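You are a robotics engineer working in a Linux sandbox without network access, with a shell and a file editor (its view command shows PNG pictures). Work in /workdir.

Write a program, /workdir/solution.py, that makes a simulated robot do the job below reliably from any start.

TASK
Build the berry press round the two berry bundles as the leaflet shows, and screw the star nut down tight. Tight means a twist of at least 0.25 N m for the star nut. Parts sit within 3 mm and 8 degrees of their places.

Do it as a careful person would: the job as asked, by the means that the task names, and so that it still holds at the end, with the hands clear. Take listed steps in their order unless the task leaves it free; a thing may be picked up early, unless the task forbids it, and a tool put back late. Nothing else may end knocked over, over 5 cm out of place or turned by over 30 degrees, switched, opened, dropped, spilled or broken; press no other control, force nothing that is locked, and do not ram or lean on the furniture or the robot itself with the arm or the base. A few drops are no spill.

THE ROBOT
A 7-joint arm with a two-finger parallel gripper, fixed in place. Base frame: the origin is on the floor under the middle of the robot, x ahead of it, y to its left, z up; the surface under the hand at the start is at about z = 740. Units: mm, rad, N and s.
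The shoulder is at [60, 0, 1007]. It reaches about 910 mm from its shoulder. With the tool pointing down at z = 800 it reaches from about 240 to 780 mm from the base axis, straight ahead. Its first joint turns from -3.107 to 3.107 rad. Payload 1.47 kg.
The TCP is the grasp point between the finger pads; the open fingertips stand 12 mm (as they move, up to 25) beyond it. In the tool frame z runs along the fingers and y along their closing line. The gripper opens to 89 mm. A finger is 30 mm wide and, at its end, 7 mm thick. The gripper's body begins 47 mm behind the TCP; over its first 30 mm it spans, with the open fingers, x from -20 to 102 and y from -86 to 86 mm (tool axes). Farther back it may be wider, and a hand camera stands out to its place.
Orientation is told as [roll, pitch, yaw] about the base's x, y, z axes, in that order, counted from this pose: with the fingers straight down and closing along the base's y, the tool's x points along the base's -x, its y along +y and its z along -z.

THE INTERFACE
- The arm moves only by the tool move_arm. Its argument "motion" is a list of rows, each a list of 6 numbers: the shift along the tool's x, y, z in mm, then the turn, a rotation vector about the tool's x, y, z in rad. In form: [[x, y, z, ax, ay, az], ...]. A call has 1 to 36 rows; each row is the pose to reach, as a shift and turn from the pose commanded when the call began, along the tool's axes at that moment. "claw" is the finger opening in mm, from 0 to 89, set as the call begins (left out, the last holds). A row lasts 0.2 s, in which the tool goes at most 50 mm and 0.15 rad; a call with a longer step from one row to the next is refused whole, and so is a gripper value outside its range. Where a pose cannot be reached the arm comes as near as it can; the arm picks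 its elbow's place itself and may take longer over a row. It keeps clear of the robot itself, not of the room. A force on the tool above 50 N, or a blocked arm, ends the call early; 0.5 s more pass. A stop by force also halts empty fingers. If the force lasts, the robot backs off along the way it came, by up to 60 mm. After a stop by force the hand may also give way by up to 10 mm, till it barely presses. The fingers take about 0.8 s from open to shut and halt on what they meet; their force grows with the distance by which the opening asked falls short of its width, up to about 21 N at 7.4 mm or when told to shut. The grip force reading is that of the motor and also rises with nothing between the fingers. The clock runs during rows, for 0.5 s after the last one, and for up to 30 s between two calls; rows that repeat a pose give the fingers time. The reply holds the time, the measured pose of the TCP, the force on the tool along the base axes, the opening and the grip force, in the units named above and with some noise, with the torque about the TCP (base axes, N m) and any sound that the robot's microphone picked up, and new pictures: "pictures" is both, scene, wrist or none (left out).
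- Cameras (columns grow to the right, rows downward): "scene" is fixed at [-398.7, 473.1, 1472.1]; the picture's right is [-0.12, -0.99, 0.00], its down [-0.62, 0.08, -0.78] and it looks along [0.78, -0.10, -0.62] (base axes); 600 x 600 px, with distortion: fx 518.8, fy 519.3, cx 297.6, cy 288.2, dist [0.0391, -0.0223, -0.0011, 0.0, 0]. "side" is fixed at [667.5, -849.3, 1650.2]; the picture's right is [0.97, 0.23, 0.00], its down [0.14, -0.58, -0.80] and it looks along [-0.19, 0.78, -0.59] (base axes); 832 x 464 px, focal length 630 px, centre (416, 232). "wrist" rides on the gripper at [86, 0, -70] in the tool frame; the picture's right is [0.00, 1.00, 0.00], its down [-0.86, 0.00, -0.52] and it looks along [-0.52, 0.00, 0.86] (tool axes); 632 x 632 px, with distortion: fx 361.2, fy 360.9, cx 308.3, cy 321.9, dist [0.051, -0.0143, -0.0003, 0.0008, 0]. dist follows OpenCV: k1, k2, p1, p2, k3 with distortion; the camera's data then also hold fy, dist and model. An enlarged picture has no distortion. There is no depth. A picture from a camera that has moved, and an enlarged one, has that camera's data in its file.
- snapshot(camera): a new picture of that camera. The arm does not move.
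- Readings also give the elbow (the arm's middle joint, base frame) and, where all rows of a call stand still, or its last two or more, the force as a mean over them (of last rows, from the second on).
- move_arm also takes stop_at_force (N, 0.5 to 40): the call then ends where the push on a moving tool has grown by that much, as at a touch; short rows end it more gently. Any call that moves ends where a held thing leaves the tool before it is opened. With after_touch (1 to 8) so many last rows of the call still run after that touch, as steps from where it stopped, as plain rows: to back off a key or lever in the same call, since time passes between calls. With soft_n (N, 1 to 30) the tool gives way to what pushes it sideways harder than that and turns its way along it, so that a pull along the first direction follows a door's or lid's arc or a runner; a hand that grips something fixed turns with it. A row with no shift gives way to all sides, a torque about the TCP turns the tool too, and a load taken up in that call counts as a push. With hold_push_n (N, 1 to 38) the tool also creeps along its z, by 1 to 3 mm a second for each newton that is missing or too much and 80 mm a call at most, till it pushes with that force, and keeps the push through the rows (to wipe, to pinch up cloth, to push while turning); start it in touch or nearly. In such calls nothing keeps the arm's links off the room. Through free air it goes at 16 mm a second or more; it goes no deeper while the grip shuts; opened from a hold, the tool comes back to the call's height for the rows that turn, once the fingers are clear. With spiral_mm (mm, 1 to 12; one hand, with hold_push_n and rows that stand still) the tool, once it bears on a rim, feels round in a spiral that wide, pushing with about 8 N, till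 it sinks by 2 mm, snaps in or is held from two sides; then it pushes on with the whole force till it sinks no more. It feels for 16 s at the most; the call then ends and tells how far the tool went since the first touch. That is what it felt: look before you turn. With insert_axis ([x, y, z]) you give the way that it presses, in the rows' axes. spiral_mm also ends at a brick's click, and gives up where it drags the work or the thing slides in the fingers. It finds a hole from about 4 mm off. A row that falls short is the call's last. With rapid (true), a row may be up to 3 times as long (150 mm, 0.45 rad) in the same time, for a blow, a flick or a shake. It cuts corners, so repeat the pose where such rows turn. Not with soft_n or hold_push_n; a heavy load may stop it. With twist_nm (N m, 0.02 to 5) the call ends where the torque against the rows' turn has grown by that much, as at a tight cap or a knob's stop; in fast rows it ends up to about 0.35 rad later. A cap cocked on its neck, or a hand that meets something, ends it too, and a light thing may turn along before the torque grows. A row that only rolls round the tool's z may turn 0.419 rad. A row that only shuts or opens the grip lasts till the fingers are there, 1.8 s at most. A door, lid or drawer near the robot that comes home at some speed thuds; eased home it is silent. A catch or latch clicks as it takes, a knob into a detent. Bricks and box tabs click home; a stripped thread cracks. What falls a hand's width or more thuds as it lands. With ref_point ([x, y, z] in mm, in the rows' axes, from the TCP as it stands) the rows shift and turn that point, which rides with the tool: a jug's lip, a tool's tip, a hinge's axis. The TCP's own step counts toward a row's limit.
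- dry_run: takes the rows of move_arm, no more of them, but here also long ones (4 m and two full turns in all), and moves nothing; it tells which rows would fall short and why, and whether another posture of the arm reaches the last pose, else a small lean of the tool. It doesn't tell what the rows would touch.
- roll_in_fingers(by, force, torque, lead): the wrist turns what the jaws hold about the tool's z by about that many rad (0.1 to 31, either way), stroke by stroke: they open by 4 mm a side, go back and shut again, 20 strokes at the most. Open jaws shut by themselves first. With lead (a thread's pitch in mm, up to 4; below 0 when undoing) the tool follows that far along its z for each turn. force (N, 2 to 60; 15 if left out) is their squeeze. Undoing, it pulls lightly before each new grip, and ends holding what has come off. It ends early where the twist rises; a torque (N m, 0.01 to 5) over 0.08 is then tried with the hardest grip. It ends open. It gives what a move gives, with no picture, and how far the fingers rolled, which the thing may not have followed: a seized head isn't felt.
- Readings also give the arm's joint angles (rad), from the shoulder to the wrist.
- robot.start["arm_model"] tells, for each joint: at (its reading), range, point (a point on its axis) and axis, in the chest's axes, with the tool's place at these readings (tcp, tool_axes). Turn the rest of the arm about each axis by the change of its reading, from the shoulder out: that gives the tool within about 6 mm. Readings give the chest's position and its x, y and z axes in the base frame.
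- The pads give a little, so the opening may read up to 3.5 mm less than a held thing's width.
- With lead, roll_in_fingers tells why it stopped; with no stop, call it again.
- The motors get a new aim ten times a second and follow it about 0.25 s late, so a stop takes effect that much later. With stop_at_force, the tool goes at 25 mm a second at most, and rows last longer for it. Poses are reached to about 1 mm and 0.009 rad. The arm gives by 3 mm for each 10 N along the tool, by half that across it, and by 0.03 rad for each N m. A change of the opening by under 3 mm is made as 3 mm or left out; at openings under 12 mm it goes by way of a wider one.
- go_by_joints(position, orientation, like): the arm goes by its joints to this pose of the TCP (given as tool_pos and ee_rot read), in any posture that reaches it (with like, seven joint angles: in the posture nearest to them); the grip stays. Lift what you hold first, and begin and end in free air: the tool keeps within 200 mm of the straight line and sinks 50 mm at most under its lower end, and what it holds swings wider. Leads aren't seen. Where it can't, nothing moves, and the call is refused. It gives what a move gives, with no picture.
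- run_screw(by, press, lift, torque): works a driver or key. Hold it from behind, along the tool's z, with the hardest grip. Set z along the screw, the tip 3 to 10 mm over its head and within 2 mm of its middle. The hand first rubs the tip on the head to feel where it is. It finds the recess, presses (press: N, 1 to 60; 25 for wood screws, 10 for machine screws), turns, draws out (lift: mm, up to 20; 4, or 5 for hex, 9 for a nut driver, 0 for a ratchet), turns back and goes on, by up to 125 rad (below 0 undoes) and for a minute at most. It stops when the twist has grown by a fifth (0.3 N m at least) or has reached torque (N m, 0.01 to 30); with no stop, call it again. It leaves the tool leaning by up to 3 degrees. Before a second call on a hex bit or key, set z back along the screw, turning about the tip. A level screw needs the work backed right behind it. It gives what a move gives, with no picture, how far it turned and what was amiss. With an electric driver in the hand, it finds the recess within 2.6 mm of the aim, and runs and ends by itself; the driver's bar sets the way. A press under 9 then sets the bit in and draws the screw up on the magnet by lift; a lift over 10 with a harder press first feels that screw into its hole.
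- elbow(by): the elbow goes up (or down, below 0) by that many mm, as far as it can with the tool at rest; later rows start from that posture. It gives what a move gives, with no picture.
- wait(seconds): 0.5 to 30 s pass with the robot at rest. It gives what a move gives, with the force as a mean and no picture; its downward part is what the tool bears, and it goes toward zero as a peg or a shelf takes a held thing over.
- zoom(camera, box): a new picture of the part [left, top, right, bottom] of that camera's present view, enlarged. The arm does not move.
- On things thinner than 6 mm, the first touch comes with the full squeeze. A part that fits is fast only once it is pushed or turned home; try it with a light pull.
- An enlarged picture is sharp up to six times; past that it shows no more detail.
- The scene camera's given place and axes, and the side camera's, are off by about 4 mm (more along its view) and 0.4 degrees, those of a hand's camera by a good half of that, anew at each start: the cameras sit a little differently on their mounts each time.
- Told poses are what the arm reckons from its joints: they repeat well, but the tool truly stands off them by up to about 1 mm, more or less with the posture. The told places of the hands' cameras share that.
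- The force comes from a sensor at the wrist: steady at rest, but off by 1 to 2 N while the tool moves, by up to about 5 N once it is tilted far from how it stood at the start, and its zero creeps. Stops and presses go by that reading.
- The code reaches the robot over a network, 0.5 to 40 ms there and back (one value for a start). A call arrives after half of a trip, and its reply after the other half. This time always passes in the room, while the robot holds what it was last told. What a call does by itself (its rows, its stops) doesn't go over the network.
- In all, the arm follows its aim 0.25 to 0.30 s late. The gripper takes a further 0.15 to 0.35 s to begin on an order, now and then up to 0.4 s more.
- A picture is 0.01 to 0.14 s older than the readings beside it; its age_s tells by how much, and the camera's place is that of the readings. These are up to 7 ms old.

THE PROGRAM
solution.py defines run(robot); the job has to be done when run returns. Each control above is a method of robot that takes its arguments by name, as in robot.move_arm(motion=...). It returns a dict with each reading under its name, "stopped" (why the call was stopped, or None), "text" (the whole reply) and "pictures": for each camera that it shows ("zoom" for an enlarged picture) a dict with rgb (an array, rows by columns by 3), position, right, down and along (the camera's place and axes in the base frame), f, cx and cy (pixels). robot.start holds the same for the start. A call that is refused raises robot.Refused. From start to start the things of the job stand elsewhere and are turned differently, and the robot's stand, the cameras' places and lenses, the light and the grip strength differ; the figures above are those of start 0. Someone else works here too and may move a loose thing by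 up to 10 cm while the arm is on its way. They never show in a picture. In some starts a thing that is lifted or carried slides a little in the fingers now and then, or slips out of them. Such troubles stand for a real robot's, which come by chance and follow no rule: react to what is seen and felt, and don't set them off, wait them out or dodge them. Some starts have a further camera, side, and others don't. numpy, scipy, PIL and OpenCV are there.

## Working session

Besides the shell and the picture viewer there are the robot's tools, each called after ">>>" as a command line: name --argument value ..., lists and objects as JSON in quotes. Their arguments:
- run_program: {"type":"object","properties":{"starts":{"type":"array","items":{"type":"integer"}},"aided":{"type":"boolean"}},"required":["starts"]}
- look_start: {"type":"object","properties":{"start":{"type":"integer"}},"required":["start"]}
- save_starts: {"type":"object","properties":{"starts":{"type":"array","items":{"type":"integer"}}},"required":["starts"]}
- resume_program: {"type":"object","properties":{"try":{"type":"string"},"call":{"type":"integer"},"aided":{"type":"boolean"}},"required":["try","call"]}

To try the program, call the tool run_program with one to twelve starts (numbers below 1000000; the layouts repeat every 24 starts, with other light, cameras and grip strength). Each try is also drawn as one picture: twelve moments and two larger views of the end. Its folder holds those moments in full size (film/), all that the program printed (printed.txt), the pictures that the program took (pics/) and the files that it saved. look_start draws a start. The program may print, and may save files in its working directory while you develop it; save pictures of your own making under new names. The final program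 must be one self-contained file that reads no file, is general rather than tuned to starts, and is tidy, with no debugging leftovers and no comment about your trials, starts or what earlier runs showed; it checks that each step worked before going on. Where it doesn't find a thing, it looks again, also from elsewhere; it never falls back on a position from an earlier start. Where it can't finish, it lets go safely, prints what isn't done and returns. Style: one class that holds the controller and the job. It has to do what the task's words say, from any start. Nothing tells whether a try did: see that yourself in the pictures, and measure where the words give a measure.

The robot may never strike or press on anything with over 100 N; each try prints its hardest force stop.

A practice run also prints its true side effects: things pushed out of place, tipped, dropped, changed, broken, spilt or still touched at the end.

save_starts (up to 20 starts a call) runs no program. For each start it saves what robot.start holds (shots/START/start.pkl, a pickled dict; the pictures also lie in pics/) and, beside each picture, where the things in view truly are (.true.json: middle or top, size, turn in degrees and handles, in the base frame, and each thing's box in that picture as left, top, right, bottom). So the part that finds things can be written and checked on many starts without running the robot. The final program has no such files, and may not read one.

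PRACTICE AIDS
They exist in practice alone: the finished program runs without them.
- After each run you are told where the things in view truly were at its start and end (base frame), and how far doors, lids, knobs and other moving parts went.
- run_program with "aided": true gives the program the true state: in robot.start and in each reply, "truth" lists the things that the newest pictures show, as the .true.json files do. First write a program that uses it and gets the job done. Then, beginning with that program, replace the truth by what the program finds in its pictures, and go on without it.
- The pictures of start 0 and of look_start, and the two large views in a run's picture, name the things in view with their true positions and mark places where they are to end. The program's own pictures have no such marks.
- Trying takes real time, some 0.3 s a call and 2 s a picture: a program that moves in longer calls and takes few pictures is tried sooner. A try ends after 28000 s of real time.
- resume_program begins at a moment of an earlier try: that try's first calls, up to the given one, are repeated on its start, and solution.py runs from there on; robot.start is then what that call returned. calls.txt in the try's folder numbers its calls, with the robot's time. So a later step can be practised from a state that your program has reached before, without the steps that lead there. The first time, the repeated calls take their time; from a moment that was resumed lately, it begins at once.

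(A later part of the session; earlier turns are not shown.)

```bash
cd /workdir; sed -n 431,850p src/c_job.py
```

```text
        return view

    def look_from(self, eye, yaw, pitch, points=None):
        """Takes the camera to a place, the tool turned and tipped back as given, and looks; None if it cannot."""
        tool = at(*eye, yaw) @ pitched(pitch) @ FINGERS_DOWN @ at(*-self.camera_in_tool[:3, 3])
        return self.look(points) if self.travel(tool) else None

    def look_at(self, points, slant=0.2, distance=260, earlier=(), margin=30):
        """A picture of these points from about this slant and distance, unlike the given views; None if no way."""
        tilt = np.arccos(self.camera_in_tool[2, 2])
        centre, obstacles = (points.min(0) + points.max(0)) / 2, self.obstacles()
        leans, options = (slant, slant + 0.2, abs(slant - 0.2), slant + 0.4), []
        for turn, lean, further in product(evenly(12), leans, (0, 70, 150)):
            tool = turn @ pitched(tilt - lean) @ FINGERS_DOWN
            tool = shifted(tool, centre - apply(tool @ self.camera_in_tool, [0, -0.12 * distance, distance + further]))
            joints = self.posture(tool)
            if joints is not None and self.clearance(tool, hand_boxes(self.opening), obstacles) >= 20:
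                along = (tool @ self.camera_in_tool)[:3, 2]
                alike_views = sum(max(0, 0.7 - norm(along - view.camera[:3, 2])) for view in earlier)
                travel = np.abs(joints - self.reading['joint angles']).sum()
                options.append((4 * abs(lean - slant) + further / 100 + 8 * alike_views + travel / 5, tool))
        for _, tool in sorted(options, key=lambda option: option[0])[:5]:
            if self.travel(tool):
                return self.look(points, margin)
        return None

    def overview(self, bearings, radius):
        """Pictures straight down from high above the table."""
        tilt = np.arccos(self.camera_in_tool[2, 2])
        eyes = [apply(at(*self.shoulder[:2], TABLE_Z + 560, bearing), [radius, 0, 0]) for bearing in bearings]
        views = [self.look_from(eye, bearing + np.pi, tilt) for eye, bearing in zip(eyes, bearings)]
        return [view for view in views if view]

    def cover(self, views, things, table_only=False):
        """Marks in the views what the hand and these things take up, so that searches pass it over."""
        faces = faces_of(things)
        for view in views:
            taken = cv2.dilate(silhouette(view, view.hand), np.ones((9, 9)))
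            taken |= cv2.dilate(silhouette(view, faces), np.ones((5, 5)))
            view.open = 1 - taken.astype(np.float32)
            if table_only:
                height, width = taken.shape
                spots = on_level(view, np.dstack(np.meshgrid(np.arange(width), np.arange(height))), TABLE_Z)
                view.open *= self.from_edge(spots) > 0

    def from_edge(self, points):
        """How far points lie within the table's edge and the arm's reach."""
        corners, points = self.table_outline, np.asarray(points)[..., :2]
        inward = unit(np.roll(corners, -1, 0) - corners) @ [[0, 1], [-1, 0]]
        within = (points @ inward.T - (corners * inward).sum(1)).min(-1)
        return np.minimum(within, REACH - norm(points - self.shoulder[:2], axis=-1))

    def bearing(self, spot):
        return np.arctan2(*(spot - self.shoulder)[1::-1])

    def others(self, thing):
        return [other for other in self.things if other is not thing and other.pose is not None]

    def near(self, thing, spot=None):
        """The faces of the things that may stand in front of this one."""
        spot = thing.pose[:3, 3] if spot is None else spot
        return faces_of(other for other in self.others(thing) if norm((other.pose[:3, 3] - spot)[:2]) < 330)

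    # ------------------------------------------------------------ finding the things

    def spot_base(self, views):
        """The base's rough place: the best red disc of its size in these views."""
        grid = level_grid([*self.shoulder[:2], TABLE_Z + 30], 900, 4)
        radius = 4 * np.hypot(*np.mgrid[-32:33, -32:33])
        disc = np.where(radius < 87, 1.0, np.where(radius < 125, -0.7, 0))
        score = np.zeros(grid.shape[:2])
        for view in views:
            tint = sampled(view.tint, project(view, grid))
            red = np.clip((tint[..., 0] - 0.4) / 0.35, 0, 1) * (tint[..., 1] < 0.25) * (tint[..., 1] > -0.35)
            red *= apply(inv(view.camera), grid)[..., 2] > 100
            score = np.maximum(score, cv2.filter2D(red, -1, disc))
        return grid[np.unravel_index(score.argmax(), score.shape)]

    def seek(self, views, mesh, colours, pose, period, radius):
        """The best match of a mesh within a radius of a pose, turned every way; gives score and pose."""
        yaws = np.arange(0, period - 0.01, np.pi / 12)
        _, pose = outline_search(views, mesh, colours, [spun(mesh, pose, yaw) for yaw in yaws], radius, 3)
        yaws = np.linspace(-0.18, 0.18, 7)
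        return outline_search(views, mesh, colours, [spun(mesh, pose, yaw) for yaw in yaws], 12, 1.5)

    def likely_spots(self, views, colours, height):
        """The spots on the table where these colours show most."""
        grid = level_grid(apply(self.base.pose, UP * height), 750, 5)
        heat = cv2.GaussianBlur(sum(np.maximum(evidence(view, grid, colours), 0) for view in views), (0, 0), 4)
        spots = []
        for _ in range(4):
            row, column = np.unravel_index(heat.argmax(), heat.shape)
            if not spots or heat[row, column] > 0.02:
                spots.append(grid[row, column])
            cv2.circle(heat, (int(column), int(row)), 18, 0, -1)
        return spots

    def add(self, kind, pose):
        self.things.append(Record(kind=kind, pose=pose, place=None, last_pose=None, views=[], put_off=False))
        return self.things[-1]

    def find_base(self, rough, radius):
        """Finds the base near its rough place; gives the views, which show the whole table."""
        views = self.overview(self.bearing(rough) + np.array([-0.6, 0.6, 0]), radius)
        if not views:
            raise RuntimeError('the table cannot be looked at')
        around = level_grid([*rough[:2], TABLE_Z], 200, 4)
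        self.table_tint = np.median(sampled(views[-1].tint, project(views[-1], around)).reshape(-1, 3), 0)
        for view in views:
            view.tint -= self.table_tint
        self.cover(views, [])
        score, pose = self.seek(views[-1:], MESHES['base'], ['red'], at(*rough[:2], TABLE_Z), 2 * np.pi, 90)
        if score < 0.4:
            raise RuntimeError('the base is not to be seen')
        self.base = self.add('base', fit(views[-1:], MESHES['base'], pose, [3, 3, 8, 0, 0, 0.05], NO_FACES).pose)
        self.base.pose[2, 3] = TABLE_Z
        return views

    def find_table(self, views):
        """The rectangle round the table's colour, cut back to where that colour prevails."""
        self.cover(views, [self.base])
        grid = level_grid(self.base.pose[:3, 3], 750, 5)
        votes = np.array([evidence(view, grid, ['table']) for view in views])
        seen, top = votes.any(0), (votes > 0.3).any(0).astype(np.uint8)
        top = cv2.morphologyEx(cv2.morphologyEx(top, cv2.MORPH_CLOSE, np.ones((3, 3))), cv2.MORPH_OPEN, np.ones((7, 7)))
        _, labels, sizes, _ = cv2.connectedComponentsWithStats(top)
        top = labels == 1 + sizes[1:, cv2.CC_STAT_AREA].argmax()
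        centre, size, angle = cv2.minAreaRect(grid[top, :2].astype(np.float32))
        frame = at(*centre, yaw=np.radians(angle))
        spots = apply(inv(frame), grid)[..., :2]
        inside = (np.abs(spots) < np.array(size) / 2).all(-1)
        limits = []
        for axis in (0, 1):
            strips = np.arange(-size[axis] / 2, size[axis] / 2 + 8, 8)
            table, whole = (np.histogram(spots[inside & mask, axis], strips)[0] for mask in (top, top | seen))
            kept = np.nonzero(table > 0.5 * whole)[0]
            limits += [strips[kept[0]] + 4, strips[kept[-1]] + 4]
        self.table_outline = apply(frame, np.c_[rectangle(*limits), np.zeros(4)])[:, :2]

    def find_leaflet(self, views):
        pose = self.base.pose @ at(200)
        for radius, step in ((150, 8), (60, 4), (20, 4)):
            poses = [pose @ at(yaw=radius * share) for share in np.linspace(-0.001, 0.001, 7)]
            score, pose = outline_search(views, MESHES['leaflet'], ['paper'], poses, radius, step)
        if score > 0.1:
            self.add('leaflet', pose)

    def calibrate(self, views):
        """Finds how the camera sits on the hand, and the base's pose, from views of the base from all sides."""
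        centre, sightings = self.base.pose[:3, 3], []
        for turn, back, height, pitch in CALIBRATION_VIEWS:
            yaw = self.bearing(centre) + turn
            view = self.look_from(apply(at(*centre, yaw), [-back, 0, height]), yaw, pitch, points_of(self.base))
            if view:
                poses = [shifted(self.base.pose, UP * z) for z in (0, -4, 4, -8, 8)]
                pose = align(view, MESHES['base'], poses, NO_FACES, lattice(view.camera[:3, :3], 10, 10, 0))
                match = fit([view], MESHES['base'], pose, [5, 5, 5, 0.02, 0.02, 0.03], NO_FACES,
                            reaches=(1.5, 1, 1, 0.7, 0.7, 0.5, 0.4, 0.3))
                if match.quality > 0.55:
                    sightings.append((view.camera, inv(view.camera) @ match.pose))
        if len(sightings) < 3:
            raise RuntimeError('the base cannot be measured')

        def residuals(state):
            ring = self.base.pose @ at(*state[:4]) @ at(z=40)
            errors = [untwist(inv(ring) @ camera @ twist(state[4:]) @ seen @ at(z=40)) for camera, seen in sightings]
            errors = np.array(errors) / [0.4, 0.4, 0.6, 0.003, 0.003, 0.005]
            return np.r_[errors.ravel(), state[2], state[4:] / [3, 3, 6, 0.006, 0.006, 0.006]]

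        state = least_squares(residuals, np.zeros(10), loss='soft_l1').x
        self.base.pose = self.base.pose @ at(*state[:4])
        self.mount = twist(state[4:])
        for view in views:
            view.camera = view.camera @ self.mount

    def find_parts(self, views):
        pieces = [MESHES['rack']] + [moved(MESHES['stave'], slot) for slot in RACK_SLOTS]
        full_rack = Record(faces=np.concatenate([piece.faces for piece in pieces]))
        for _ in range(2):
            self.cover(views, self.things, True)
            matches = [self.seek(views, full_rack, ['tan', 'brown'], at(*spot[:2], TABLE_Z), np.pi, 90)
                       for spot in self.likely_spots(views, ['tan', 'brown'], 40)]
            score, pose = max(matches, key=lambda match: match[0])
            if score < 0.3:
                raise RuntimeError('a rack of staves is not to be seen')
            self.add('rack', pose)
            for slot in RACK_SLOTS:
                self.add('stave', pose @ slot)
        doubtful = []
        for kind in ('bundle', 'bundle', 'top hoop', 'plate', 'block', 'nut', 'black hoop'):
            self.cover(views, self.things, True)
            colours, period = KINDS[kind].colours, 2 * np.pi / len(KINDS[kind].turns)
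            matches = [self.seek(views, MESHES[kind], colours, at(*spot[:2], TABLE_Z), period, 90)
                       for spot in self.likely_spots(views, colours, 15)]
            score, pose = max(matches, key=lambda match: match[0])
            part = self.add(kind, pose)
            doubtful += [part] if score < 0.25 else []
            self.trace('surveyed', self.things[-1], views[-1], pose, score=score, all=[float(m[0]) for m in matches])
        for part in doubtful:
            self.locate(part)

    def best_fit(self, part, views, guesses, spread, **options):
        blockers = self.near(part, guesses[0][:3, 3])
        matches = [fit(views, MESHES[part.kind], guess, spread, blockers, at(*middle(part.kind, guess)), **options)
                   for guess in guesses]
        return max(matches, key=lambda match: match.quality)

    def colour_share(self, part, view, pose):
        """From -1 to 1: how well the part's colour shows where it would be seen at this pose."""
        points = apply(pose, POINTS[part.kind][::3])
        points = points[~hidden(view.camera[:3, 3], points, np.concatenate([view.hand, self.near(part, pose[:3, 3])]))]
        view.open[:] = 1
        return evidence(view, points[None], KINDS[part.kind].colours).mean() if len(points) else 0.0

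    def inspect(self, part):
        """Measures a loose part from above; False if it is not where it was thought to be."""
        view = self.look_at(points_of(part))
        if view is None:
            return False
        mesh, guesses = MESHES[part.kind], [part.pose]
        self.cover([view], [other for other in self.others(part) if other.kind != 'rack'])
        for side in (0, np.pi) if part.kind == 'bundle' else (0,):
            poses = [spun(mesh, part.pose, side + yaw) for yaw in np.linspace(-0.45, 0.45, 13)]
            guesses.append(outline_search([view], mesh, KINDS[part.kind].colours, poses, 12, 1)[1])
        match = self.best_fit(part, [view], guesses, [3, 3, 0.5, 0.005, 0.005, 0.1])
        share = self.colour_share(part, view, match.pose)
        self.trace('inspect', part, view, match.pose, quality=match.quality, share=share)
        if match.quality < (0.45 if share > 0.6 else 0.6) or share < -0.3:
            return False
        part.pose, part.views = grounded(part.kind, match.pose), [view]
        return True

    def confirm(self, part):
        """Takes one more picture of a measured part, from where the hand is; False if the part has gone."""
        views = part.views[-3:] + [self.look(points_of(part), 30)]
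        match = self.best_fit(part, views, [part.pose], [1.5, 1.5, 1, 0.02, 0.02, 0.03])
        self.trace('confirm', part, views[-1], match.pose, quality=match.latest, mean=match.quality)
        if match.latest < 0.45:
            return False
        part.pose, part.views = grounded(part.kind, match.pose), views
        return True

    def same_colour(self, part):
        colours = {'base': ['red'], 'rack': ['tan']} | {kind: info.colours for kind, info in KINDS.items()}
        return [other for other in self.others(part) if colours.get(other.kind) == colours[part.kind]]

    def identify(self, part, spot):
        """Looks at a spot from three sides for a part that may stand or lie there in any way."""
        size = 45 + norm(np.ptp(POINTS[part.kind], axis=0)[[0, 2]]) / 2
        room, views = box_corners(np.array([[-size, size, -size, size, 0, 70]])) + [*spot[:2], TABLE_Z], []
        for slant in (0.2, 0.6, 0.6):
            view = self.look_at(room, slant, 320, views, 0)
            views += [view] if view else []
        return len(views) > 1 and self.recognise(part, spot, views)

    def guess_poses(self, part, spot, views):
        """Poses near a spot at which the part would fill its colour in the views, at rest on the table or not."""
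        colours, votes = KINDS[part.kind].colours, []
        self.cover(views, self.same_colour(part), True)
        for view in views:
            vote = likeness(view.tint, colours) * view.open
            vote = np.where(silhouette(view, self.near(part, spot)), np.maximum(vote, 0), vote)
            votes.append(cv2.GaussianBlur(vote, (0, 0), 1.5))
        tumbled = tumble_search(views, votes, POINTS[part.kind], np.r_[spot[:2], TABLE_Z])[:4]
        at_rest = [self.seek(views, MESHES[part.kind], colours, resting(part.kind, lie, spot), 2 * np.pi, 90)[1]
                   for lie in KINDS[part.kind].lies]
        guesses = [pose @ turn for pose in tumbled for turn in evenly(4)]
        guesses += [spun(MESHES[part.kind], pose, yaw) for pose in at_rest for yaw in (0, np.pi)]
        return guesses + ([] if part.last_pose is None else [part.last_pose])

    def recognise(self, part, spot, views):
        options = dict(spread=[5, 5, 5, 0.15, 0.15, 0.15], reaches=(4, 3, 2, 1.2, 0.7, 0.4))
        match = self.best_fit(part, views, self.guess_poses(part, spot, views), **options)
        random = np.random.default_rng(0)
        for turns in (24, 1, 1):
            if match.quality < 0.88:
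                pivot = at(*middle(part.kind, match.pose))
                jolts = random.normal(0, [2, 2, 3, 0.15, 0.15, 0.15], (8, 6))
                guesses = [match.pose @ turn for turn in evenly(turns)]
                guesses += [pivot @ twist(jolt) @ inv(pivot) @ match.pose for jolt in jolts]
                match = self.best_fit(part, views, guesses, **options)
        match = self.best_fit(part, views, [match.pose], [2, 2, 2, 0.05, 0.05, 0.05])
        share = np.mean([self.colour_share(part, view, match.pose) for view in views])
        self.trace('found', part, views[-1], match.pose, quality=match.quality, share=share)
        twins = [other for other in self.others(part) if other.kind == part.kind
                 and norm((middle(part.kind, other.pose) - middle(part.kind, match.pose))[:2]) < 9]
        if match.quality < 0.56 or share < 0.05 or twins or self.from_edge(middle(part.kind, match.pose)) < 0:
            return False
        part.pose, part.views = grounded(part.kind, match.pose), views
        return True

    def search(self, part):
        """Looks for a missing part: round the spot where it was last, then over the whole table."""
        if self.tool[2, 3] < TABLE_Z + 200 and self.reach(shifted(self.tool, 80 * UP)) is not None:
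            self.move(shifted(self.tool, 80 * UP), stop_at_force=8)
        for stage in range(3):
            if stage:
                spread = np.linspace(-0.3, 0.3, 2 + stage) * (1 + stage)
                views = self.overview(self.bearing(self.base.pose[:3, 3]) + spread, 700 - 100 * stage)
            elif part.last_pose is not None:
                room = level_grid([*middle(part.kind, part.last_pose)[:2], TABLE_Z], 220, 220).reshape(-1, 3)
                views = [view for view in [self.look_at(room, 0, 430)] if view]
            else:
                continue
            self.cover(views, self.same_colour(part), True)
            spots = self.likely_spots(views, KINDS[part.kind].colours, 15) if views else []
            spots = spots[:3] + ([] if stage else [middle(part.kind, part.last_pose)])
            if any(self.identify(part, spot) for spot in spots):
                return True
        return False

    def measure_held(self, points=np.zeros((0, 3))):
        """Measures how the part sits in the fingers, where it may have slid or swung; gives the view."""
        part = self.held
        mesh, pose = MESHES[part.kind], self.tool @ self.in_hand
        part.pose = pose
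        view = self.look(np.concatenate([points_of(part), points]), 25)
        pads, blockers = self.tool @ at(z=finger_tip(self.opening) - 10), self.near(part)
        spread = [2, 1, 2, 0.05 if 'hoop' in part.kind else 0.02, 0.06, 0.02]
        match = fit([view], mesh, pose, spread, blockers, pads)
        for angle in (0, -0.15, 0.15, -0.35, 0.35, -0.7, 0.7, -1.1, 1.1):
            if match.quality > (0.9 if abs(angle) < 0.2 else 0.7):
                break
            swung = [pads @ pitched(angle + more) @ inv(pads) @ pose for more in np.r_[0, np.linspace(-0.2, 0.2, 16)]]
            guess = align(view, mesh, swung, blockers, lattice(pads[:3, :3], 9, 0, 12, step=1.5))
            slid = fit([view], mesh, guess, spread, blockers, pads)
            match = slid if slid.quality > match.quality + 0.07 else match
        self.trace('held', part, view, match.pose, quality=match.quality, slid=untwist(inv(pads) @ match.pose @ inv(pose) @ pads))
        part.pose = match.pose
        self.in_hand = inv(self.tool) @ part.pose
        return view

    def trace(self, *items, **named):
        pass

    # ------------------------------------------------------------ choosing grips

    def obstacles_round(self, spot, without):
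        points = self.obstacles(without)
        return points[norm((points - spot)[:, :2], axis=1) < 420]

    def strain(self, tool, width, points, least):
        """What it costs for the hand to come straight to this pose and work there; None if there is no room."""
        if tool[2, 2] > -0.3:
            return None
        gaps = []
        for back, play in ((0, 0), (0, PLAY), (12, PLAY), (30, PLAY), (60, PLAY)):
            gaps.append(self.clearance(tool @ at(z=-back), hand_boxes(width + play), points))
            if gaps[-1] < least:
                return None
        return 6 / min(gaps + [6]) - 1

    def ways_in(self, part, place, slack):
        """The grips with which the part can be put into this place, the easiest first, up to a slack in cost."""
        kind, ways = KINDS[part.kind], []
        points = self.obstacles_round(self.base.pose[:3, 3], part)
        for grip, turn in product(sorted(kind.grips, key=lambda grip: grip.cost), kind.turns):
            if ways and grip.cost > min(way.cost for way in ways) + slack:
                break
            for drop in kind.drops:
                tool = self.base.pose @ place @ turn @ at(z=drop) @ grip.tool
                strain = self.strain(tool, grip.width, points, 1.0)
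                if strain is None:
                    continue
                joints = self.reach(tool, shifted(tool, UP * kind.looks[0]), tool @ at(z=-50))
                if joints is not None:
                    winding = (joints[6] + 3) / 3 if part.kind == 'nut' else 0
                    ways.append(Record(grip=grip, support=self.base, place=place @ turn, drop=drop, looks=kind.looks,
                                       joints=joints, cost=grip.cost + strain + drop / 4 + winding))
                    if strain < 0.5:
                        break
        return sorted(ways, key=lambda way: way.cost)

    def access(self, part, pose, grip, points):
        """The cost and joint angles of taking the part at this pose, or of leaving it there; None if impossible."""
        tool = pose @ grip.tool
        strain = self.strain(tool, grip.width, points, 1.5)
        if strain is None or box_gap(hand_boxes(grip.width + PLAY), apply(inv(grip.tool), POINTS[part.kind])) < 1:
            return None
        joints = self.reach(tool, tool @ at(z=-65), shifted(tool, 30 * UP))
        return None if joints is None else Record(cost=strain, joints=joints)

    def direct_plan(self, part, pose, ways):
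        """The easiest way to take the part at this pose and put it in its place with one grip."""
        best, known = None, {}
        points = self.obstacles_round(pose[:3, 3], part)
        for way, (index, turn) in product(ways, enumerate(alike(part.kind))):
            if best and way.cost >= best.cost:
                break
            if (id(way.grip), index) not in known:
                known[id(way.grip), index] = self.access(part, pose @ turn, way.grip, points)
            pick = known[id(way.grip), index]
            if pick:
                winding = abs(pick.joints[6] - way.joints[6]) + abs(pick.joints[6] - self.reading['joint angles'][6])
                cost = way.cost + pick.cost + winding / 10
                if not best or cost < best.cost:
                    best = Record(turn=turn, way=way, cost=cost)
        return best

    def table_stops(self, part, lie):
        """Groups of places, a free spot on the table each, where the part can be put down lying in this way."""
        size = norm(apply(resting(part.kind, lie, np.zeros(2)), POINTS[part.kind])[:, :2], axis=1).max()
        spots = level_grid([*self.base.pose[:2, 3], TABLE_Z], 700, 20).reshape(-1, 3)
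        reach = norm((spots - self.shoulder)[:, :2], axis=1)
        spots = spots[(reach > 380) & (reach < 690) & (self.from_edge(spots) > size + 25)]
        room = cKDTree(self.obstacles(part)[:, :2]).query(spots[:, :2])[0] - size
        merit = np.minimum(room, 90) - 0.08 * norm((spots - part.pose[:3, 3])[:, :2], axis=1)
        chosen = []
        for k in np.argsort(-merit):
            if room[k] > 8 and len(chosen) < 8 and all(norm(spots[k] - spot) > 70 for spot in chosen):
                chosen.append(spots[k])
        return [[Record(support=None, place=resting(part.kind, turn @ lie, spot), drop=0.0, looks=(30,))
                 for turn in evenly(12)] for spot in chosen]

    def stops(self, part):
        """Groups of places where the part can be stood upright for a new grip; for a stave, the empty rack slots."""
        if part.kind != 'stave':
            return self.table_stops(part, at())
        staves = [other.pose[:3, 3] for other in self.others(part) if other.kind == 'stave']
        slots = [(rack, slot) for rack in self.things if rack.kind == 'rack' for slot in RACK_SLOTS
```

```bash
cd /workdir; sed -n 851,1240p src/c_job.py
```

```text
                 if all(norm(apply(rack.pose, slot[:3, 3]) - stave) > 15 for stave in staves)]
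        slots.sort(key=lambda item: norm(apply(item[0].pose, item[1][:3, 3]) - self.shoulder))
        return [[Record(support=rack, place=slot @ turn, drop=1.0, looks=(110, 26)) for turn in evenly(2)]
                for rack, slot in slots]

    def picks(self, part, pose, known=None):
        """The easiest of these grips, or of its usual ones, that can take the part at this pose."""
        kind, points, picks = KINDS[part.kind], self.obstacles_round(pose[:3, 3], part), []
        known = known or kind.grips + kind.spare + (level_grips(pose) if part.kind == 'bundle' else [])
        for grip, turn in product(sorted(known, key=lambda grip: grip.cost), alike(part.kind)):
            pick = self.access(part, pose @ turn, grip, points) if len(picks) < 40 else None
            if pick:
                picks.append(Record(grip=grip, turn=turn, joints=pick.joints, cost=grip.cost + pick.cost))
        return sorted(picks, key=lambda pick: pick.cost)

    def ways_aside(self, part, picks, group):
        """For each stop of a group, the easiest of these picks that can leave the part there; the easiest first."""
        plans = []
        for stop in group:
            points = self.obstacles_round(pose_of(stop)[:3, 3], part)
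            for pick in picks:
                there = self.access(part, pose_of(stop), pick.grip, points)
                if there:
                    cost = pick.cost + there.cost + np.abs(there.joints - pick.joints)[4:].sum() / 4
                    plans.append(Record(turn=pick.turn, way=Record(grip=pick.grip, **vars(stop)), cost=cost))
                    break
        return sorted(plans, key=lambda plan: plan.cost)

    def staged_plan(self, part, pose, ways):
        """The easiest way to take the part at this pose to a stop from which one more grip puts it in its place."""
        picks = self.picks(part, pose)
        for group in self.stops(part) if picks else []:
            plans = []
            for plan in self.ways_aside(part, picks, group):
                onward = self.direct_plan(part, pose_of(plan.way), ways[:40])
                if onward:
                    plan.cost += onward.cost
                    plans.append(plan)
            if plans:
                return min(plans, key=lambda plan: plan.cost)
        return None

    def rescue_plan(self, part):
        """Any way to take a part that hangs or leans somewhere and put it on the table, if need be as it is."""
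        for pick in self.picks(part, part.pose, pinch_grips(part.kind))[:10]:
            for lie in KINDS[part.kind].lies + [part.pose @ pick.turn]:
                for group in self.table_stops(part, lie)[:2]:
                    for plan in self.ways_aside(part, [pick], group):
                        return plan
        return None

    def plan(self, part, place):
        """How to grip the part and where to take it: to its place, to a stop on the way, or to a freer spot."""
        ways = self.ways_in(part, place, 3.5)
        if not ways:
            return None
        direct = self.direct_plan(part, part.pose, ways)
        if direct and direct.cost < ways[0].cost + 3.5:
            return direct
        staged = self.staged_plan(part, part.pose, ways)
        if direct or staged:
            return direct if direct and (not staged or direct.cost < staged.cost + 2) else staged
        picks, aside = self.picks(part, part.pose), None
        for lie in nearest_lies(part.kind, part.pose) if picks else []:
            for group in self.table_stops(part, lie)[:4]:
                for plan in self.ways_aside(part, picks, group):
                    if self.staged_plan(part, pose_of(plan.way), ways):
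                        return plan
                    aside = aside or plan
        return self.direct_plan(part, part.pose, self.ways_in(part, place, np.inf)) or aside or self.rescue_plan(part)

    # ------------------------------------------------------------ handling

    def holding(self):
        return max(0.5 * self.grip_width, self.grip_width - 7) < self.opening < self.grip_width + 5

    def held_height(self):
        return (inv(self.base.pose) @ self.tool @ self.in_hand)[2, 3]

    def lose(self, part):
        part.last_pose, part.pose, self.held = part.pose, None, None

    def draw_clear(self):
        """Slides the held part out from under the base's tray, if it reaches under it."""
        points, tray, obstacles = points_of(self.held), points_of(self.base), self.obstacles(self.held)
        tray, around = cKDTree(tray[tray[:, 2] > TABLE_Z + 12, :2]), cKDTree(obstacles)
        low = points[points[:, 2] < TABLE_Z + 17]
        outward = np.arctan2(*(self.held.pose - self.base.pose)[1::-1, 3])
        shifts = [apply(at(yaw=outward + turn), [length, 0, 1])
                  for length in range(0, 60, 5) for turn in (0, 0.5, -0.5, 1, -1)]
        shifts = [shift for shift in shifts if tray.query((low + shift)[:, :2])[0].min(initial=9) > 4]
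        if not shifts or not shifts[0][:2].any():
            return True

        def room(shift):
            hand = self.clearance(shifted(self.tool, shift + 3 * UP), hand_boxes(self.opening), obstacles)
            return min(around.query(points + shift)[0].min(), hand, 4)

        return self.move(shifted(self.tool, max(shifts, key=room)), 4, stop_at_force=8)

    def lift(self):
        """Raises the held part straight up, clear of what it stood in or beside."""
        if not self.draw_clear():
            return False
        points, obstacles = apply(self.tool @ self.in_hand, POINTS[self.held.kind]), self.obstacles(self.held)
        beside = obstacles[cKDTree(points[:, :2]).query(obstacles[:, :2])[0] < 15]
        rises = np.arange(beside[:, 2].max(initial=0) - points[:, 2].min() + 12, 30, -20)
        rise = next((rise for rise in rises if self.reach(shifted(self.tool, UP * rise)) is not None), 30)
        return self.move(shifted(self.tool, UP * rise), 5, stop_at_force=15)

    def pick(self, part, grip, turn):
        """Takes the part; False if it was not where it was thought to be or the grip failed."""
        part.pose = part.pose @ turn
        if not self.travel(part.pose @ grip.tool @ at(z=-65)):
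            grip.cost += 2
            return False
        self.set_fingers(grip.width + PLAY)
        if not self.confirm(part):
            return False
        tool = part.pose @ grip.tool
        self.move(tool @ at(z=-45))
        if not self.move(tool, 5, stop_at_force=5):
            grip.cost += 1
        elif self.confirm(part):
            self.set_fingers(0)
            self.grip_width = grip.width
            self.trace('gripped', part, width=grip.width, opening=self.opening, force=self.reading['grasp_force'])
            if self.holding():
                self.held, self.in_hand = part, inv(self.tool) @ part.pose
                return True
            grip.cost += 1
            self.set_fingers(grip.width + PLAY)
        self.move(tool @ at(z=-65), 10)
        return False

    def let_go(self):
        self.held.pose, self.held = self.tool @ self.in_hand, None
        self.set_fingers(self.grip_width + PLAY)
        self.move(self.tool @ at(z=-50), 12)

    def line_up(self, way):
        """Looks at the held part and at what is to take it; gives the pose that the part is to get."""
        if not way.support:
            self.measure_held()
            return way.place
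        support = way.support
        points = points_of(support)
        view = self.measure_held(points[norm((points - apply(support.pose, way.place[:3, 3]))[:, :2], axis=1) < 70])
        match = fit([view], MESHES[support.kind], support.pose, [1, 1, 1, 0.002, 0.002, 0.01], self.near(support),
                    reaches=(1.5, 1, 0.7, 0.4, 0.3))
        self.trace('base', support, view, match.pose, quality=match.quality, off=untwist(inv(support.pose) @ match.pose))
        return (match.pose if match.quality > 0.5 else support.pose) @ way.place

    def can_finish(self, way, goal):
        """Whether the hand, with the part sitting as it does, has room and reach to bring it to the goal."""
        tool = shifted(goal, UP * way.drop) @ inv(self.in_hand)
        return (self.strain(tool, self.grip_width, self.obstacles(self.held), 0.3) is not None
                and self.reach(tool, shifted(tool, UP * way.looks[0])) is not None)

    def lower(self, tool):
        """Lowers the held part to this pose; if it lands on the spindle's tip, it feels round for it with its hole."""
        if self.move(tool, 2.5, stop_at_force=5) or self.held.kind not in ('plate', 'block') or not self.holding():
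            return
        if abs(self.held_height() - SPINDLE_TOP) < 8:
            down = (-self.tool[2, :3]).tolist()
            self.note(self.robot.move_arm(motion=[[0.0] * 6] * 3, hold_push_n=4, spiral_mm=4, insert_axis=down))
            self.trace('note', self.held, left=(self.tool - tool)[:3, 3], force=self.reading['ft_force'])
            self.move(shifted(self.tool, UP * (tool - self.tool)[2, 3]), 2.5, stop_at_force=5)

    def deliver(self, way):
        """Lines the held part up and lowers it until it is home; False if it is not."""
        goal = pose_of(way)

        def above(height):
            return shifted(goal, UP * height) @ inv(self.in_hand)

        if not self.travel(above(way.looks[0])):
            return False
        for nudge in (0, 2, -2):
            for height in way.looks:
                if height != way.looks[0] and not self.move(above(height), 5, stop_at_force=5):
                    break
                if not self.holding():
                    return False
                goal = shifted(self.line_up(way), nudge * unit(self.tool[:3, 0] * [1, 1, 0]))
                if not self.can_finish(way, goal):
                    self.move(shifted(self.tool, UP * (way.looks[0] - height)), 8)
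                    return False
                if np.abs(untwist(inv(self.tool) @ above(height)) / [1, 1, 4, 0.02, 0.02, 0.02]).max() > 0.5:
                    self.move(above(height), 5, rest=1)
            else:
                self.lower(above(way.drop))
                self.trace('lowered', self.held, left=(self.tool - above(way.drop))[:3, 3], force=self.reading['ft_force'])
                if (self.tool - above(0))[2, 3] < max(8, way.drop + 2.5):
                    return self.holding()
            if not self.holding():
                return False
            self.move(shifted(self.tool, UP * (above(way.looks[0]) - self.tool)[2, 3]), 8)
        return False

    def set_down(self):
        """Puts the held part on a free spot; failing that, lowers it until it touches."""
        part = self.held
        part.pose = self.tool @ self.in_hand
        grip = Record(tool=inv(self.in_hand), width=self.grip_width)
        hold = [Record(grip=grip, turn=at(), joints=np.array(self.reading['joint angles']), cost=0)]
        groups = self.stops(part) + self.table_stops(part, part.pose)
        options = filter(None, (self.ways_aside(part, hold, group) for group in groups))
        delivered = any(self.holding() and self.deliver(plans[0].way) for plans in islice(options, 2))
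        if not delivered and self.holding():
            lowest = apply(self.tool @ self.in_hand, POINTS[part.kind])[:, 2].min()
            self.move(shifted(self.tool, UP * (TABLE_Z - lowest)), 5, stop_at_force=4)
        self.let_go()

    def misfit(self, part, place):
        """The shift and turn by which the part is off its place."""
        goal = self.base.pose @ place @ at(z=20)
        errors = [untwist(inv(goal) @ part.pose @ turn @ at(z=20)) for turn in alike(part.kind)]
        return min(errors, key=lambda error: norm(error[3:]))

    def in_place(self, part, place, aside=2.5, turned=0.1):
        error = np.abs(self.misfit(part, place))
        return (norm(error[:2]) < aside and error[2] < 3 and error[3:5].max() < 0.06
                and (error[5] < turned or part.kind == 'plate'))

    def slide_home(self, part, place):
        """Takes the top hoop, which lies on the staves but off its place, by a lug and slides it there."""
        for pick in self.picks(part, part.pose, lug_grips())[:1]:
            if self.pick(part, pick.grip, pick.turn):
                start, turn = part.pose, -self.misfit(part, place)[5]
                shift = (self.base.pose - start)[:3, 3] * [1, 1, 0]
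                for share in np.linspace(0, 1, int(abs(turn) / 0.2) + 2)[1:]:
                    pose = shifted(start @ at(yaw=share * turn), share * shift)
                    if not self.move(pose @ inv(self.in_hand), 1, rest=1, stop_at_force=8):
                        break
                self.let_go()

    def seated(self, part, place):
        """Looks whether a part that has just been let go sits in its place."""
        part.pose = self.base.pose @ place
        view = self.look(points_of(part), 20)
        match = self.best_fit(part, [view], [part.pose], [0.7, 0.7, 2, 0.02, 0.02, 0.08])
        self.trace('seated', part, view, match.pose, quality=match.quality, off=untwist(inv(part.pose) @ match.pose))
        part.pose = match.pose
        return match.quality > 0.55 and self.in_place(part, place)

    def start_thread(self):
        """Turns the held nut on the spindle under a light push; True if it then withstands a light pull."""
        self.move(shifted(self.tool, -8 * UP), 0.4, stop_at_force=3)
        angles = np.arange(0.15, min(2.7 - self.reading['joint angles'][6], 5.4), 0.15)
        self.note(self.robot.move_arm(motion=[[0, 0, 0, 0, 0, float(angle)] for angle in angles], hold_push_n=4,
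                                      twist_nm=0.2, ref_point=self.in_hand[:3, 3].tolist()))
        pressed = self.tool
        self.trace('turned', self.held, h=self.held_height(), angle=angles[-1], moment=self.reading['moment'])
        if self.held_height() < SPINDLE_TOP - 8:
            # Only a nut that is upside down slips so far over the tip.
            self.in_hand = self.in_hand @ at(z=18) @ OVERTURNED
            return False
        self.move(shifted(pressed, 5 * UP), 0.4, stop_at_force=6)
        self.trace('pulled', self.held, rise=(self.tool - pressed)[2, 3], force=self.reading['ft_force'])
        if (self.tool - pressed)[2, 3] > 2.5:
            return False
        self.note(self.robot.move_arm(motion=[[0.0] * 6] * 6, hold_push_n=1))
        return True

    def tighten(self):
        """Turns the nut down until it stands still under more than the twist asked for."""
        for _ in range(8):
            reply = self.robot.roll_in_fingers(by=4 * np.pi, lead=THREAD_PITCH, torque=1.4 * TIGHT)
            self.note(reply)
            self.trace('rolled', None, by=reply['fingers rolled'], z=self.tool[2, 3] - TABLE_Z, stopped=reply['stopped'])
            if 'torque' in str(reply['stopped']) and abs(reply['fingers rolled']) < 0.3:
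                return self.held_height() < BLOCK_TOP + 6
        return False

    # ------------------------------------------------------------ the job

    def locate(self, part):
        if part.pose is not None and not self.inspect(part):
            self.lose(part)
        if part.pose is None and not self.search(part):
            raise RuntimeError(f'the {part.kind} is not to be found')

    def attempt(self, part, places):
        """Takes the part to the first free place, or to a stop on the way; gives its place once it is in one."""
        self.locate(part)
        for place in places:
            if part.kind != 'nut' and self.in_place(part, place):
                return place
        if part.kind == 'top hoop' and self.in_place(part, places[0], 8, QUARTER):
            return self.slide_home(part, places[0])
        plan = self.plan(part, places[0])
        self.trace('plan', part, plan=plan and [plan.way.grip.tool, plan.way.grip.width, plan.way.support and plan.way.support.kind, plan.way.drop, plan.cost])
        if plan is None and part.put_off:
            raise RuntimeError(f'the {part.kind} cannot be gripped')
        part.put_off = plan is None
        if part.put_off or not self.pick(part, plan.way.grip, plan.turn):
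            return None
        final = plan.way.support is self.base
        if self.lift() and self.deliver(plan.way):
            if part.kind != 'nut' or not final:
                self.let_go()
                return places[0] if final and self.seated(part, plan.way.place) else None
            if self.start_thread():
                self.held = None
                return places[0]
            self.lift()
        if self.holding():
            plan.way.grip.cost += 1
            self.set_down()
        else:
            part.pose = self.tool @ self.in_hand
            self.lose(part)
        return None

    def count_placed(self, kind):
        return sum(thing.kind == kind and thing.place is not None for thing in self.things)

    def rank(self, part):
        """The order for loose parts: those in the way on the base, those that stand upright, the near ones."""
        spot = middle(part.kind, part.pose)
        return (part.put_off, norm((spot - self.base.pose[:3, 3])[:2]) > 110, abs(part.pose[2, 2]) < 0.9,
                norm(spot - self.shoulder))

    def fit_next(self, kind):
        places = [place for place in KINDS[kind].places if not any(place is thing.place for thing in self.things)]
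        loose = [thing for thing in self.things if thing.kind == kind and thing.place is None]
        for _ in range(14):
            for part in loose:
                if part.pose is None:
                    self.locate(part)
            part = min(loose, key=self.rank)
            part.place = self.attempt(part, places)
            if part.place is not None:
                part.pose, part.views = self.base.pose @ part.place, []
                return
        raise RuntimeError(f'the {kind} does not go into its place')

    def survey(self):
        """Finds all the things; if one does not show, it begins again and looks from elsewhere."""
        views = [self.view_of(self.robot.start['pictures']['scene'])]
        for radius in (600, 540, 640):
            try:
                views = self.find_base(self.spot_base(views), radius)
                self.find_table(views)
                self.find_leaflet(views)
                self.calibrate(views)
                self.find_parts(views)
                return
            except RuntimeError as error:
                reason = error
            self.mount, self.table_tint = np.eye(4), np.zeros(3, np.float32)
            views = self.overview(np.linspace(-1.2, 1.2, 4), radius)
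            self.things = []
        raise reason

    def build(self):
        for kind, info in KINDS.items():
            while self.count_placed(kind) < len(info.places):
                self.fit_next(kind)
        tight = self.tighten()
        self.move(self.tool @ at(z=-70), 12)
        if not tight:
            raise RuntimeError('the nut does not get tight')

    def give_up(self, reason):
        """Puts down what the hand holds, draws the hand back and tells what is left to do."""
        try:
            if self.held and self.holding():
                self.set_down()
            else:
                self.set_fingers(self.opening + PLAY)
            self.move(shifted(self.tool, 60 * UP), 10, stop_at_force=8)
        except self.robot.Refused as refusal:
            print(f'The hand could not be drawn back: {refusal}')
        missing = [kind for kind, info in KINDS.items() if self.count_placed(kind) < len(info.places)]
        print(f'Not finished: {reason}. Still to do:', ', '.join(missing + ['tightening the nut.']))

    def work(self):
        try:
            self.survey()
            self.build()
        except Exception as reason:
            self.give_up(reason)
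        else:
            print('The press is built and the star nut is tight.')


def run(robot):
    PressBuilder(robot).work()
```

```bash
cd /workdir; cat dev/lib.py; echo ------; cat dev/m_drop2.py; echo ------; cat dev/build.py; ls runs | tail -15; cat dev/k41.py
```

```text
import sys,pickle,json,glob,time
exec(''.join(open(f'/workdir/src/{n}.py').read() for n in ('a_geo','b_vis','c_job')))
CALL0=0;STATE='';OFFLINE=1
exec(open('/workdir/dev/debug.py').read())
def load(run,n):
    """-> (builder in that state, view)"""
    d=pickle.load(open(f'/workdir/runs/{run}/v{n:04d}.pkl','rb')); b=builder(d['state']); b.tool=d['tool']; b.opening=d['opening']; rgb=d['rgb']
    v=Record(rgb=rgb,camera=d['camera'],focal=d['focal'],centre=d['centre'],tone=cv2.GaussianBlur(np.log(rgb.astype(np.float32)+20),(0,0),0.8),tint=tint_of(rgb)-b.table_tint,open=np.ones(rgb.shape[:2],np.float32),truth=d['truth'],n=n)
    v.hand=moved(solid(*[box(*x) for x in hand_boxes(b.opening)[:15]]),b.tool).faces; b.look=lambda *a,**k:v; b.robot=Record(n=n,t=0,truth=d['truth'])
    return b,v
def builder(state):
    if isinstance(state,str): state=open('/workdir/runs/'+state,'rb').read()
    b=Debug.__new__(Debug); d=pickle.loads(state); f,c=d.pop('lens_'); vars(b).update(d); b.lens=Record(focal=f,centre=c); b.robot=Record(n=0,t=0,truth=None)
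    for t in b.things: t.last_pose=getattr(t,'last_pose',None); t.views=[]; t.put_off=getattr(t,'put_off',False)
    return b
def overlay(v,meshes,k=1,blockers=np.zeros((0,4,3)),gap=1.0):
    im=cv2.resize(np.ascontiguousarray(v.rgb[:,:,::-1]),None,fx=k,fy=k,interpolation=cv2.INTER_CUBIC)
    for m in meshes:
        P,_=visible_edges(m,v.camera[:3,3],blockers,gap)
        for u,w in (project(v,P)+.5)*k-.5:
            if 0<=u<im.shape[1]-1 and 0<=w<im.shape[0]-1: im[int(round(w)):int(round(w))+2,int(round(u)):int(round(u))+2]=(0,255,0)
    return im
def sheet(ims,cols,size=None,out='/workdir/dev/t.png'):
    if size: ims=[cv2.resize(i,(size,size),interpolation=cv2.INTER_AREA) for i in ims]
    ims=list(ims)
    while len(ims)%cols: ims.append(ims[0]*0)
    cv2.imwrite(out,np.vstack([np.hstack(ims[k:k+cols]) for k in range(0,len(ims),cols)]))
def truth(s):
    out={}
    for f in glob.glob(f'/workdir/shots/{s%24}/pics/*.true.json'):
        for t in json.load(open(f))['things']:
            if t['name'] in NAMES: out[(t['name'],*t['centre'])]=(NAMES[t['name']],at(t['centre'][0],t['centre'][1],t['foot_top_z'][0],np.radians(t['yaw'])))
    return list(out.values())

------
SEED = 3
def main(b):
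    r = b.robot; raw = r.r
    rng = np.random.default_rng(int(np.abs(b.tool[:3, 3]).sum() * 10) + SEED)
    todo = set()
    if rng.random() < .5: todo.add(("bundle", int(rng.integers(2))))
    for kind, p in (('black hoop', .3), ('top hoop', .35), ('plate', .35), ('block', .4), ('nut', .8)):
        if rng.random() < p: todo.add((kind, 0))
    skew = [at(*rng.normal(0, 1.0, 2), yaw=rng.choice([-1, 1]) * rng.uniform(.13, .3))] if ('top hoop', 0) not in todo and rng.random() < .7 else []
    line_up = b.line_up
    def skewed(way):
        goal = line_up(way)
        if skew and b.held.kind == 'top hoop' and way.support and b.held_height() < 150: print('SKEW', short(untwist(skew[0]))); return goal @ skew.pop()
        return goal
    b.line_up = skewed
    fault = [1] if rng.random() < .2 else []
    find_parts = b.find_parts
    def faulty(views):
        if fault: fault.pop(); print('SURVEY FAULT'); raise RuntimeError('test')
        find_parts(views)
    b.find_parts = faulty
    print('DROPS', sorted(todo))
    st = Record(n=None)
    class Dropper:
        Refused = raw.Refused; start = raw.start
        def __getattr__(s, name):
            def call(**kw):
                moving = name == 'go_by_joints' or name == 'move_arm' and np.abs(kw['motion']).max() > 8
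                if st.n is None or not b.held or not moving: return getattr(raw, name)(**kw)
                if st.n > 1: st.n -= 1; return getattr(raw, name)(**kw)
                if name == 'go_by_joints': raw.wait(seconds=0.5); raise raw.Refused('test')
                st.n = None
                rows = [np.array(x) for x in kw['motion']]; k = int(rng.integers(len(rows) // 3, len(rows)))
                more = {a: v for a, v in kw.items() if a != 'motion'}
                if k: raw.move_arm(motion=[x.tolist() for x in rows[:k]], **more); r.n += 1
                zero = twist(rows[k - 1]) if k else np.eye(4)
                rep = raw.move_arm(motion=[untwist(inv(zero) @ twist(x)).tolist() for x in rows[k:k + 4]], claw=min(89, b.opening + 7), **more)
                b.note(rep); print(f'  #{r.n} DROP', b.held.kind, short(b.tool @ b.in_hand), 'from base', short(inv(b.base.pose) @ b.tool @ b.in_hand))
                rep = dict(raw.move_arm(motion=[[0.0] * 6], claw=0)); r.n += 1; rep['stopped'] = 'test drop'
                return rep
            return call
    r.r = Dropper()
    lift = b.lift
    def armed():
        key = (b.held.kind, b.count_placed(b.held.kind))
        st.n = None
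        if key in todo: todo.discard(key); st.n = int(rng.choice([2, 2, 3] if key[0] in ('nut', 'block', 'plate') else [2, 3, 3, 4, 5]))
        return lift()
    b.lift = armed
    let_go = b.let_go
    def disarmed(): st.n = None; let_go()
    b.let_go = disarmed
    if not STATE: b.survey()
    try: b.build()
    except RuntimeError as e: b.give_up(e); raise
------
"""build.py final | build.py MAINFILE [try call]"""
import sys,base64
src=''.join(open(f'/workdir/src/{n}.py').read() for n in ('a_geo','b_vis','c_job'))
if sys.argv[1]=='final':
    import re
    src=re.sub(r'(?m)^ *self\.trace\(.*\n','',src).replace("    def trace(self, *items, **named):\n        pass\n\n",'')
    assert 'trace' not in src
else:
    state,call='',0
    if len(sys.argv)>2:
        call=int(sys.argv[3]); state=base64.b64encode(open(f'/workdir/runs/{sys.argv[2]}/'+(sys.argv[4] if len(sys.argv)>4 else f's{call:04d}.pkl'),'rb').read()).decode()
    src+=open('/workdir/dev/debug.py').read()+f'\nSTATE={state!r}\nCALL0={call}\n'+open(sys.argv[1]).read()
open('/workdir/solution.py','w').write(src)
021_start121
021_start122
021_start123
022_start124
022_start125
022_start126
022_start127
022_start128
022_start129
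022_start130
022_start131
022_start132
022_start133
022_start134
022_start135
import glob,re,numpy as np,collections,sys
np.set_printoptions(suppress=True,precision=1,linewidth=200)
D=collections.defaultdict(list)
for f in sorted(sum((glob.glob(f'/workdir/runs/{p}*/trace.txt') for p in sys.argv[1:]),[])):
    for l in open(f):
        m=re.search(r'seated (.*?) quality=([\d.]+) off=\[(.*?)\]',l)
        if m: D[m.group(1)].append([float(m.group(2))]+[float(x) for x in m.group(3).replace('|','').split()])
for k,v in D.items():
    v=np.array(v); r=np.hypot(v[:,1],v[:,2]); print(k,len(v),'xy',np.percentile(r,[50,90]),np.sort(r)[-5:],'z',np.sort(np.abs(v[:,3]))[-3:],'tilt',np.sort(np.hypot(v[:,4],v[:,5]))[-3:],'yaw',np.sort(np.abs(v[:,6]))[-4:],'q',np.sort(v[:,0])[:3].round(2)*100)
```

```bash
cd /workdir; cat dev/m_all.py; ls dev | head -100; for d in runs/022*; do echo $d; grep -n "seated" $d/trace.txt | grep -i "hoop" | cut -c1-200; done
```

```text
def main(b):
    if not STATE: b.survey(); print('mount', short(untwist(b.mount)), 'base', untwist(b.base.pose)[[0,1,2]], np.degrees(yaw_of(b.base.pose)))
    b.build()
base.py
build.py
c1.py
cal0.pkl
cal9.pkl
cal9b.pkl
debug.py
e1.py
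ev.py
geo.py
k1.py
k10.py
k11.py
k12.py
k13.py
k14.py
k15.py
k16.py
k17.py
k18.py
k19.py
k2.py
k20.py
k21.py
k22.py
k23.py
k3.py
k30.py
k31.py
k32.py
k33.py
k34.py
k35.py
k36.py
k37.py
k38.py
k4.py
k40.py
k41.py
k42.py
k43.py
k44.py
k5.py
k6.py
k7.py
k8.py
k9.py
kin.py
lib.py
m1.py
m2.py
m3.py
m4.py
m5.py
m6.py
m7.py
m_a.png
m_all.py
m_b.png
m_drop.py
m_drop2.py
m_near.py
m_nut.py
m_survey.py
m_x1.py
mc0.txt
mc1.txt
mc2.txt
mont.py
mount0.pkl
none
p1.py
p2.py
p3.py
p4.py
showlog.py
smoke.py
src_014
src_016
src_017
src_020
src_022
t.jpg
t.png
t2.png
tile.py
unused.py
vis.py
runs/022_start124
179:#434 t800 seated black hoop quality=0.92 off=[0.3 -0.1 0.4 | 0.0 0.2 0.6] | err [-0.47 -0.38 0.14] yaw -0 tilt 0/0
197:#487 t916 seated top hoop quality=0.87 off=[-0.6 0.0 0.4 | 0.1 -0.1 1.0] | err [0.28 -0.25 -0.40] yaw -9 tilt 0/0
runs/022_start125
165:#379 t725 seated black hoop quality=0.91 off=[0.2 0.4 -0.0 | -0.1 0.2 -0.4] | err [0.03 0.26 -0.09] yaw -0 tilt 0/0
192:#463 t926 seated top hoop quality=0.96 off=[0.4 0.3 0.1 | -0.1 0.1 -0.1] | err [0.05 -0.59 -0.50] yaw -0 tilt 0/0
runs/022_start126
179:#403 t770 seated black hoop quality=0.83 off=[0.0 -1.0 0.4 | -0.1 0.3 -0.1] | err [-0.14 0.43 0.53] yaw 1 tilt 0/0
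runs/022_start127
171:#392 t746 seated black hoop quality=0.90 off=[0.3 -0.2 0.7 | -0.2 0.3 0.2] | err [-0.31 0.03 0.72] yaw 0 tilt 0/0
184:#419 t792 seated top hoop quality=0.91 off=[-0.9 -1.1 0.2 | -0.1 -0.1 1.2] | err [-0.81 0.32 -0.32] yaw 15 tilt 0/0
runs/022_start128
212:#466 t836 seated black hoop quality=0.95 off=[-0.0 0.2 -0.0 | -0.1 0.1 0.9] | err [0.02 0.15 0.19] yaw 0 tilt 0/0
232:#525 t962 seated top hoop quality=0.96 off=[-0.6 0.7 0.1 | -0.2 -0.0 0.4] | err [0.13 0.40 -0.20] yaw 1 tilt 0/0
runs/022_start129
172:#417 t777 seated black hoop quality=0.82 off=[-0.4 -0.0 -1.3 | 1.2 0.9 0.0] | err [-0.39 2.00 -1.16] yaw -0 tilt 0/1
192:#472 t896 seated top hoop quality=0.88 off=[-0.4 -0.4 0.3 | -0.1 0.0 0.5] | err [0.49 -0.09 -0.06] yaw 15 tilt 0/0
runs/022_start130
166:#362 t671 seated black hoop quality=0.92 off=[0.2 0.2 0.4 | -0.1 0.2 -0.1] | err [0.78 -0.18 0.43] yaw 0 tilt 0/0
179:#392 t724 seated top hoop quality=0.91 off=[-0.2 -0.6 -0.1 | -0.0 0.0 1.1] | err [0.60 0.02 -0.48] yaw 10 tilt 0/0
runs/022_start131
237:#579 t1119 seated black hoop quality=0.93 off=[-1.4 0.1 0.3 | 0.1 0.1 0.0] | err [0.14 0.06 0.12] yaw -0 tilt 0/0
257:#639 t1254 seated top hoop quality=0.97 off=[0.0 -0.0 0.2 | -0.1 0.1 -0.0] | err [0.21 0.19 -0.52] yaw -0 tilt 0/0
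runs/022_start132
182:#459 t862 seated black hoop quality=0.91 off=[-0.1 0.0 0.3 | -0.0 0.2 0.5] | err [0.27 0.61 0.22] yaw -1 tilt 0/0
202:#513 t975 seated top hoop quality=0.88 off=[-1.4 -0.1 0.0 | -0.1 -0.0 -0.9] | err [0.29 0.63 -0.52] yaw 6 tilt 0/0
runs/022_start133
178:#388 t706 seated black hoop quality=0.90 off=[0.1 -0.7 0.1 | 0.1 0.1 0.2] | err [0.21 -0.42 0.00] yaw 1 tilt 0/0
191:#415 t751 seated top hoop quality=0.89 off=[0.2 1.1 0.1 | -0.1 0.0 2.2] | err [-0.34 -0.40 -0.54] yaw 12 tilt 0/0
runs/022_start134
192:#456 t840 seated black hoop quality=0.91 off=[0.7 -0.3 0.7 | -0.0 0.3 -0.3] | err [-0.97 0.14 0.63] yaw -0 tilt 0/0
205:#486 t901 seated top hoop quality=0.87 off=[0.8 2.3 0.3 | -0.1 -0.2 1.7] | err [-0.52 0.44 -0.31] yaw 12 tilt 0/0
runs/022_start135
201:#432 t800 seated black hoop quality=0.93 off=[0.2 0.3 0.6 | -0.0 0.1 -0.2] | err [-0.10 -0.04 0.68] yaw 0 tilt 0/0
229:#516 t1000 seated top hoop quality=0.97 off=[0.9 -2.9 0.1 | 0.2 0.1 -0.1] | err [-0.50 0.08 -0.27] yaw 0 tilt 0/0
```

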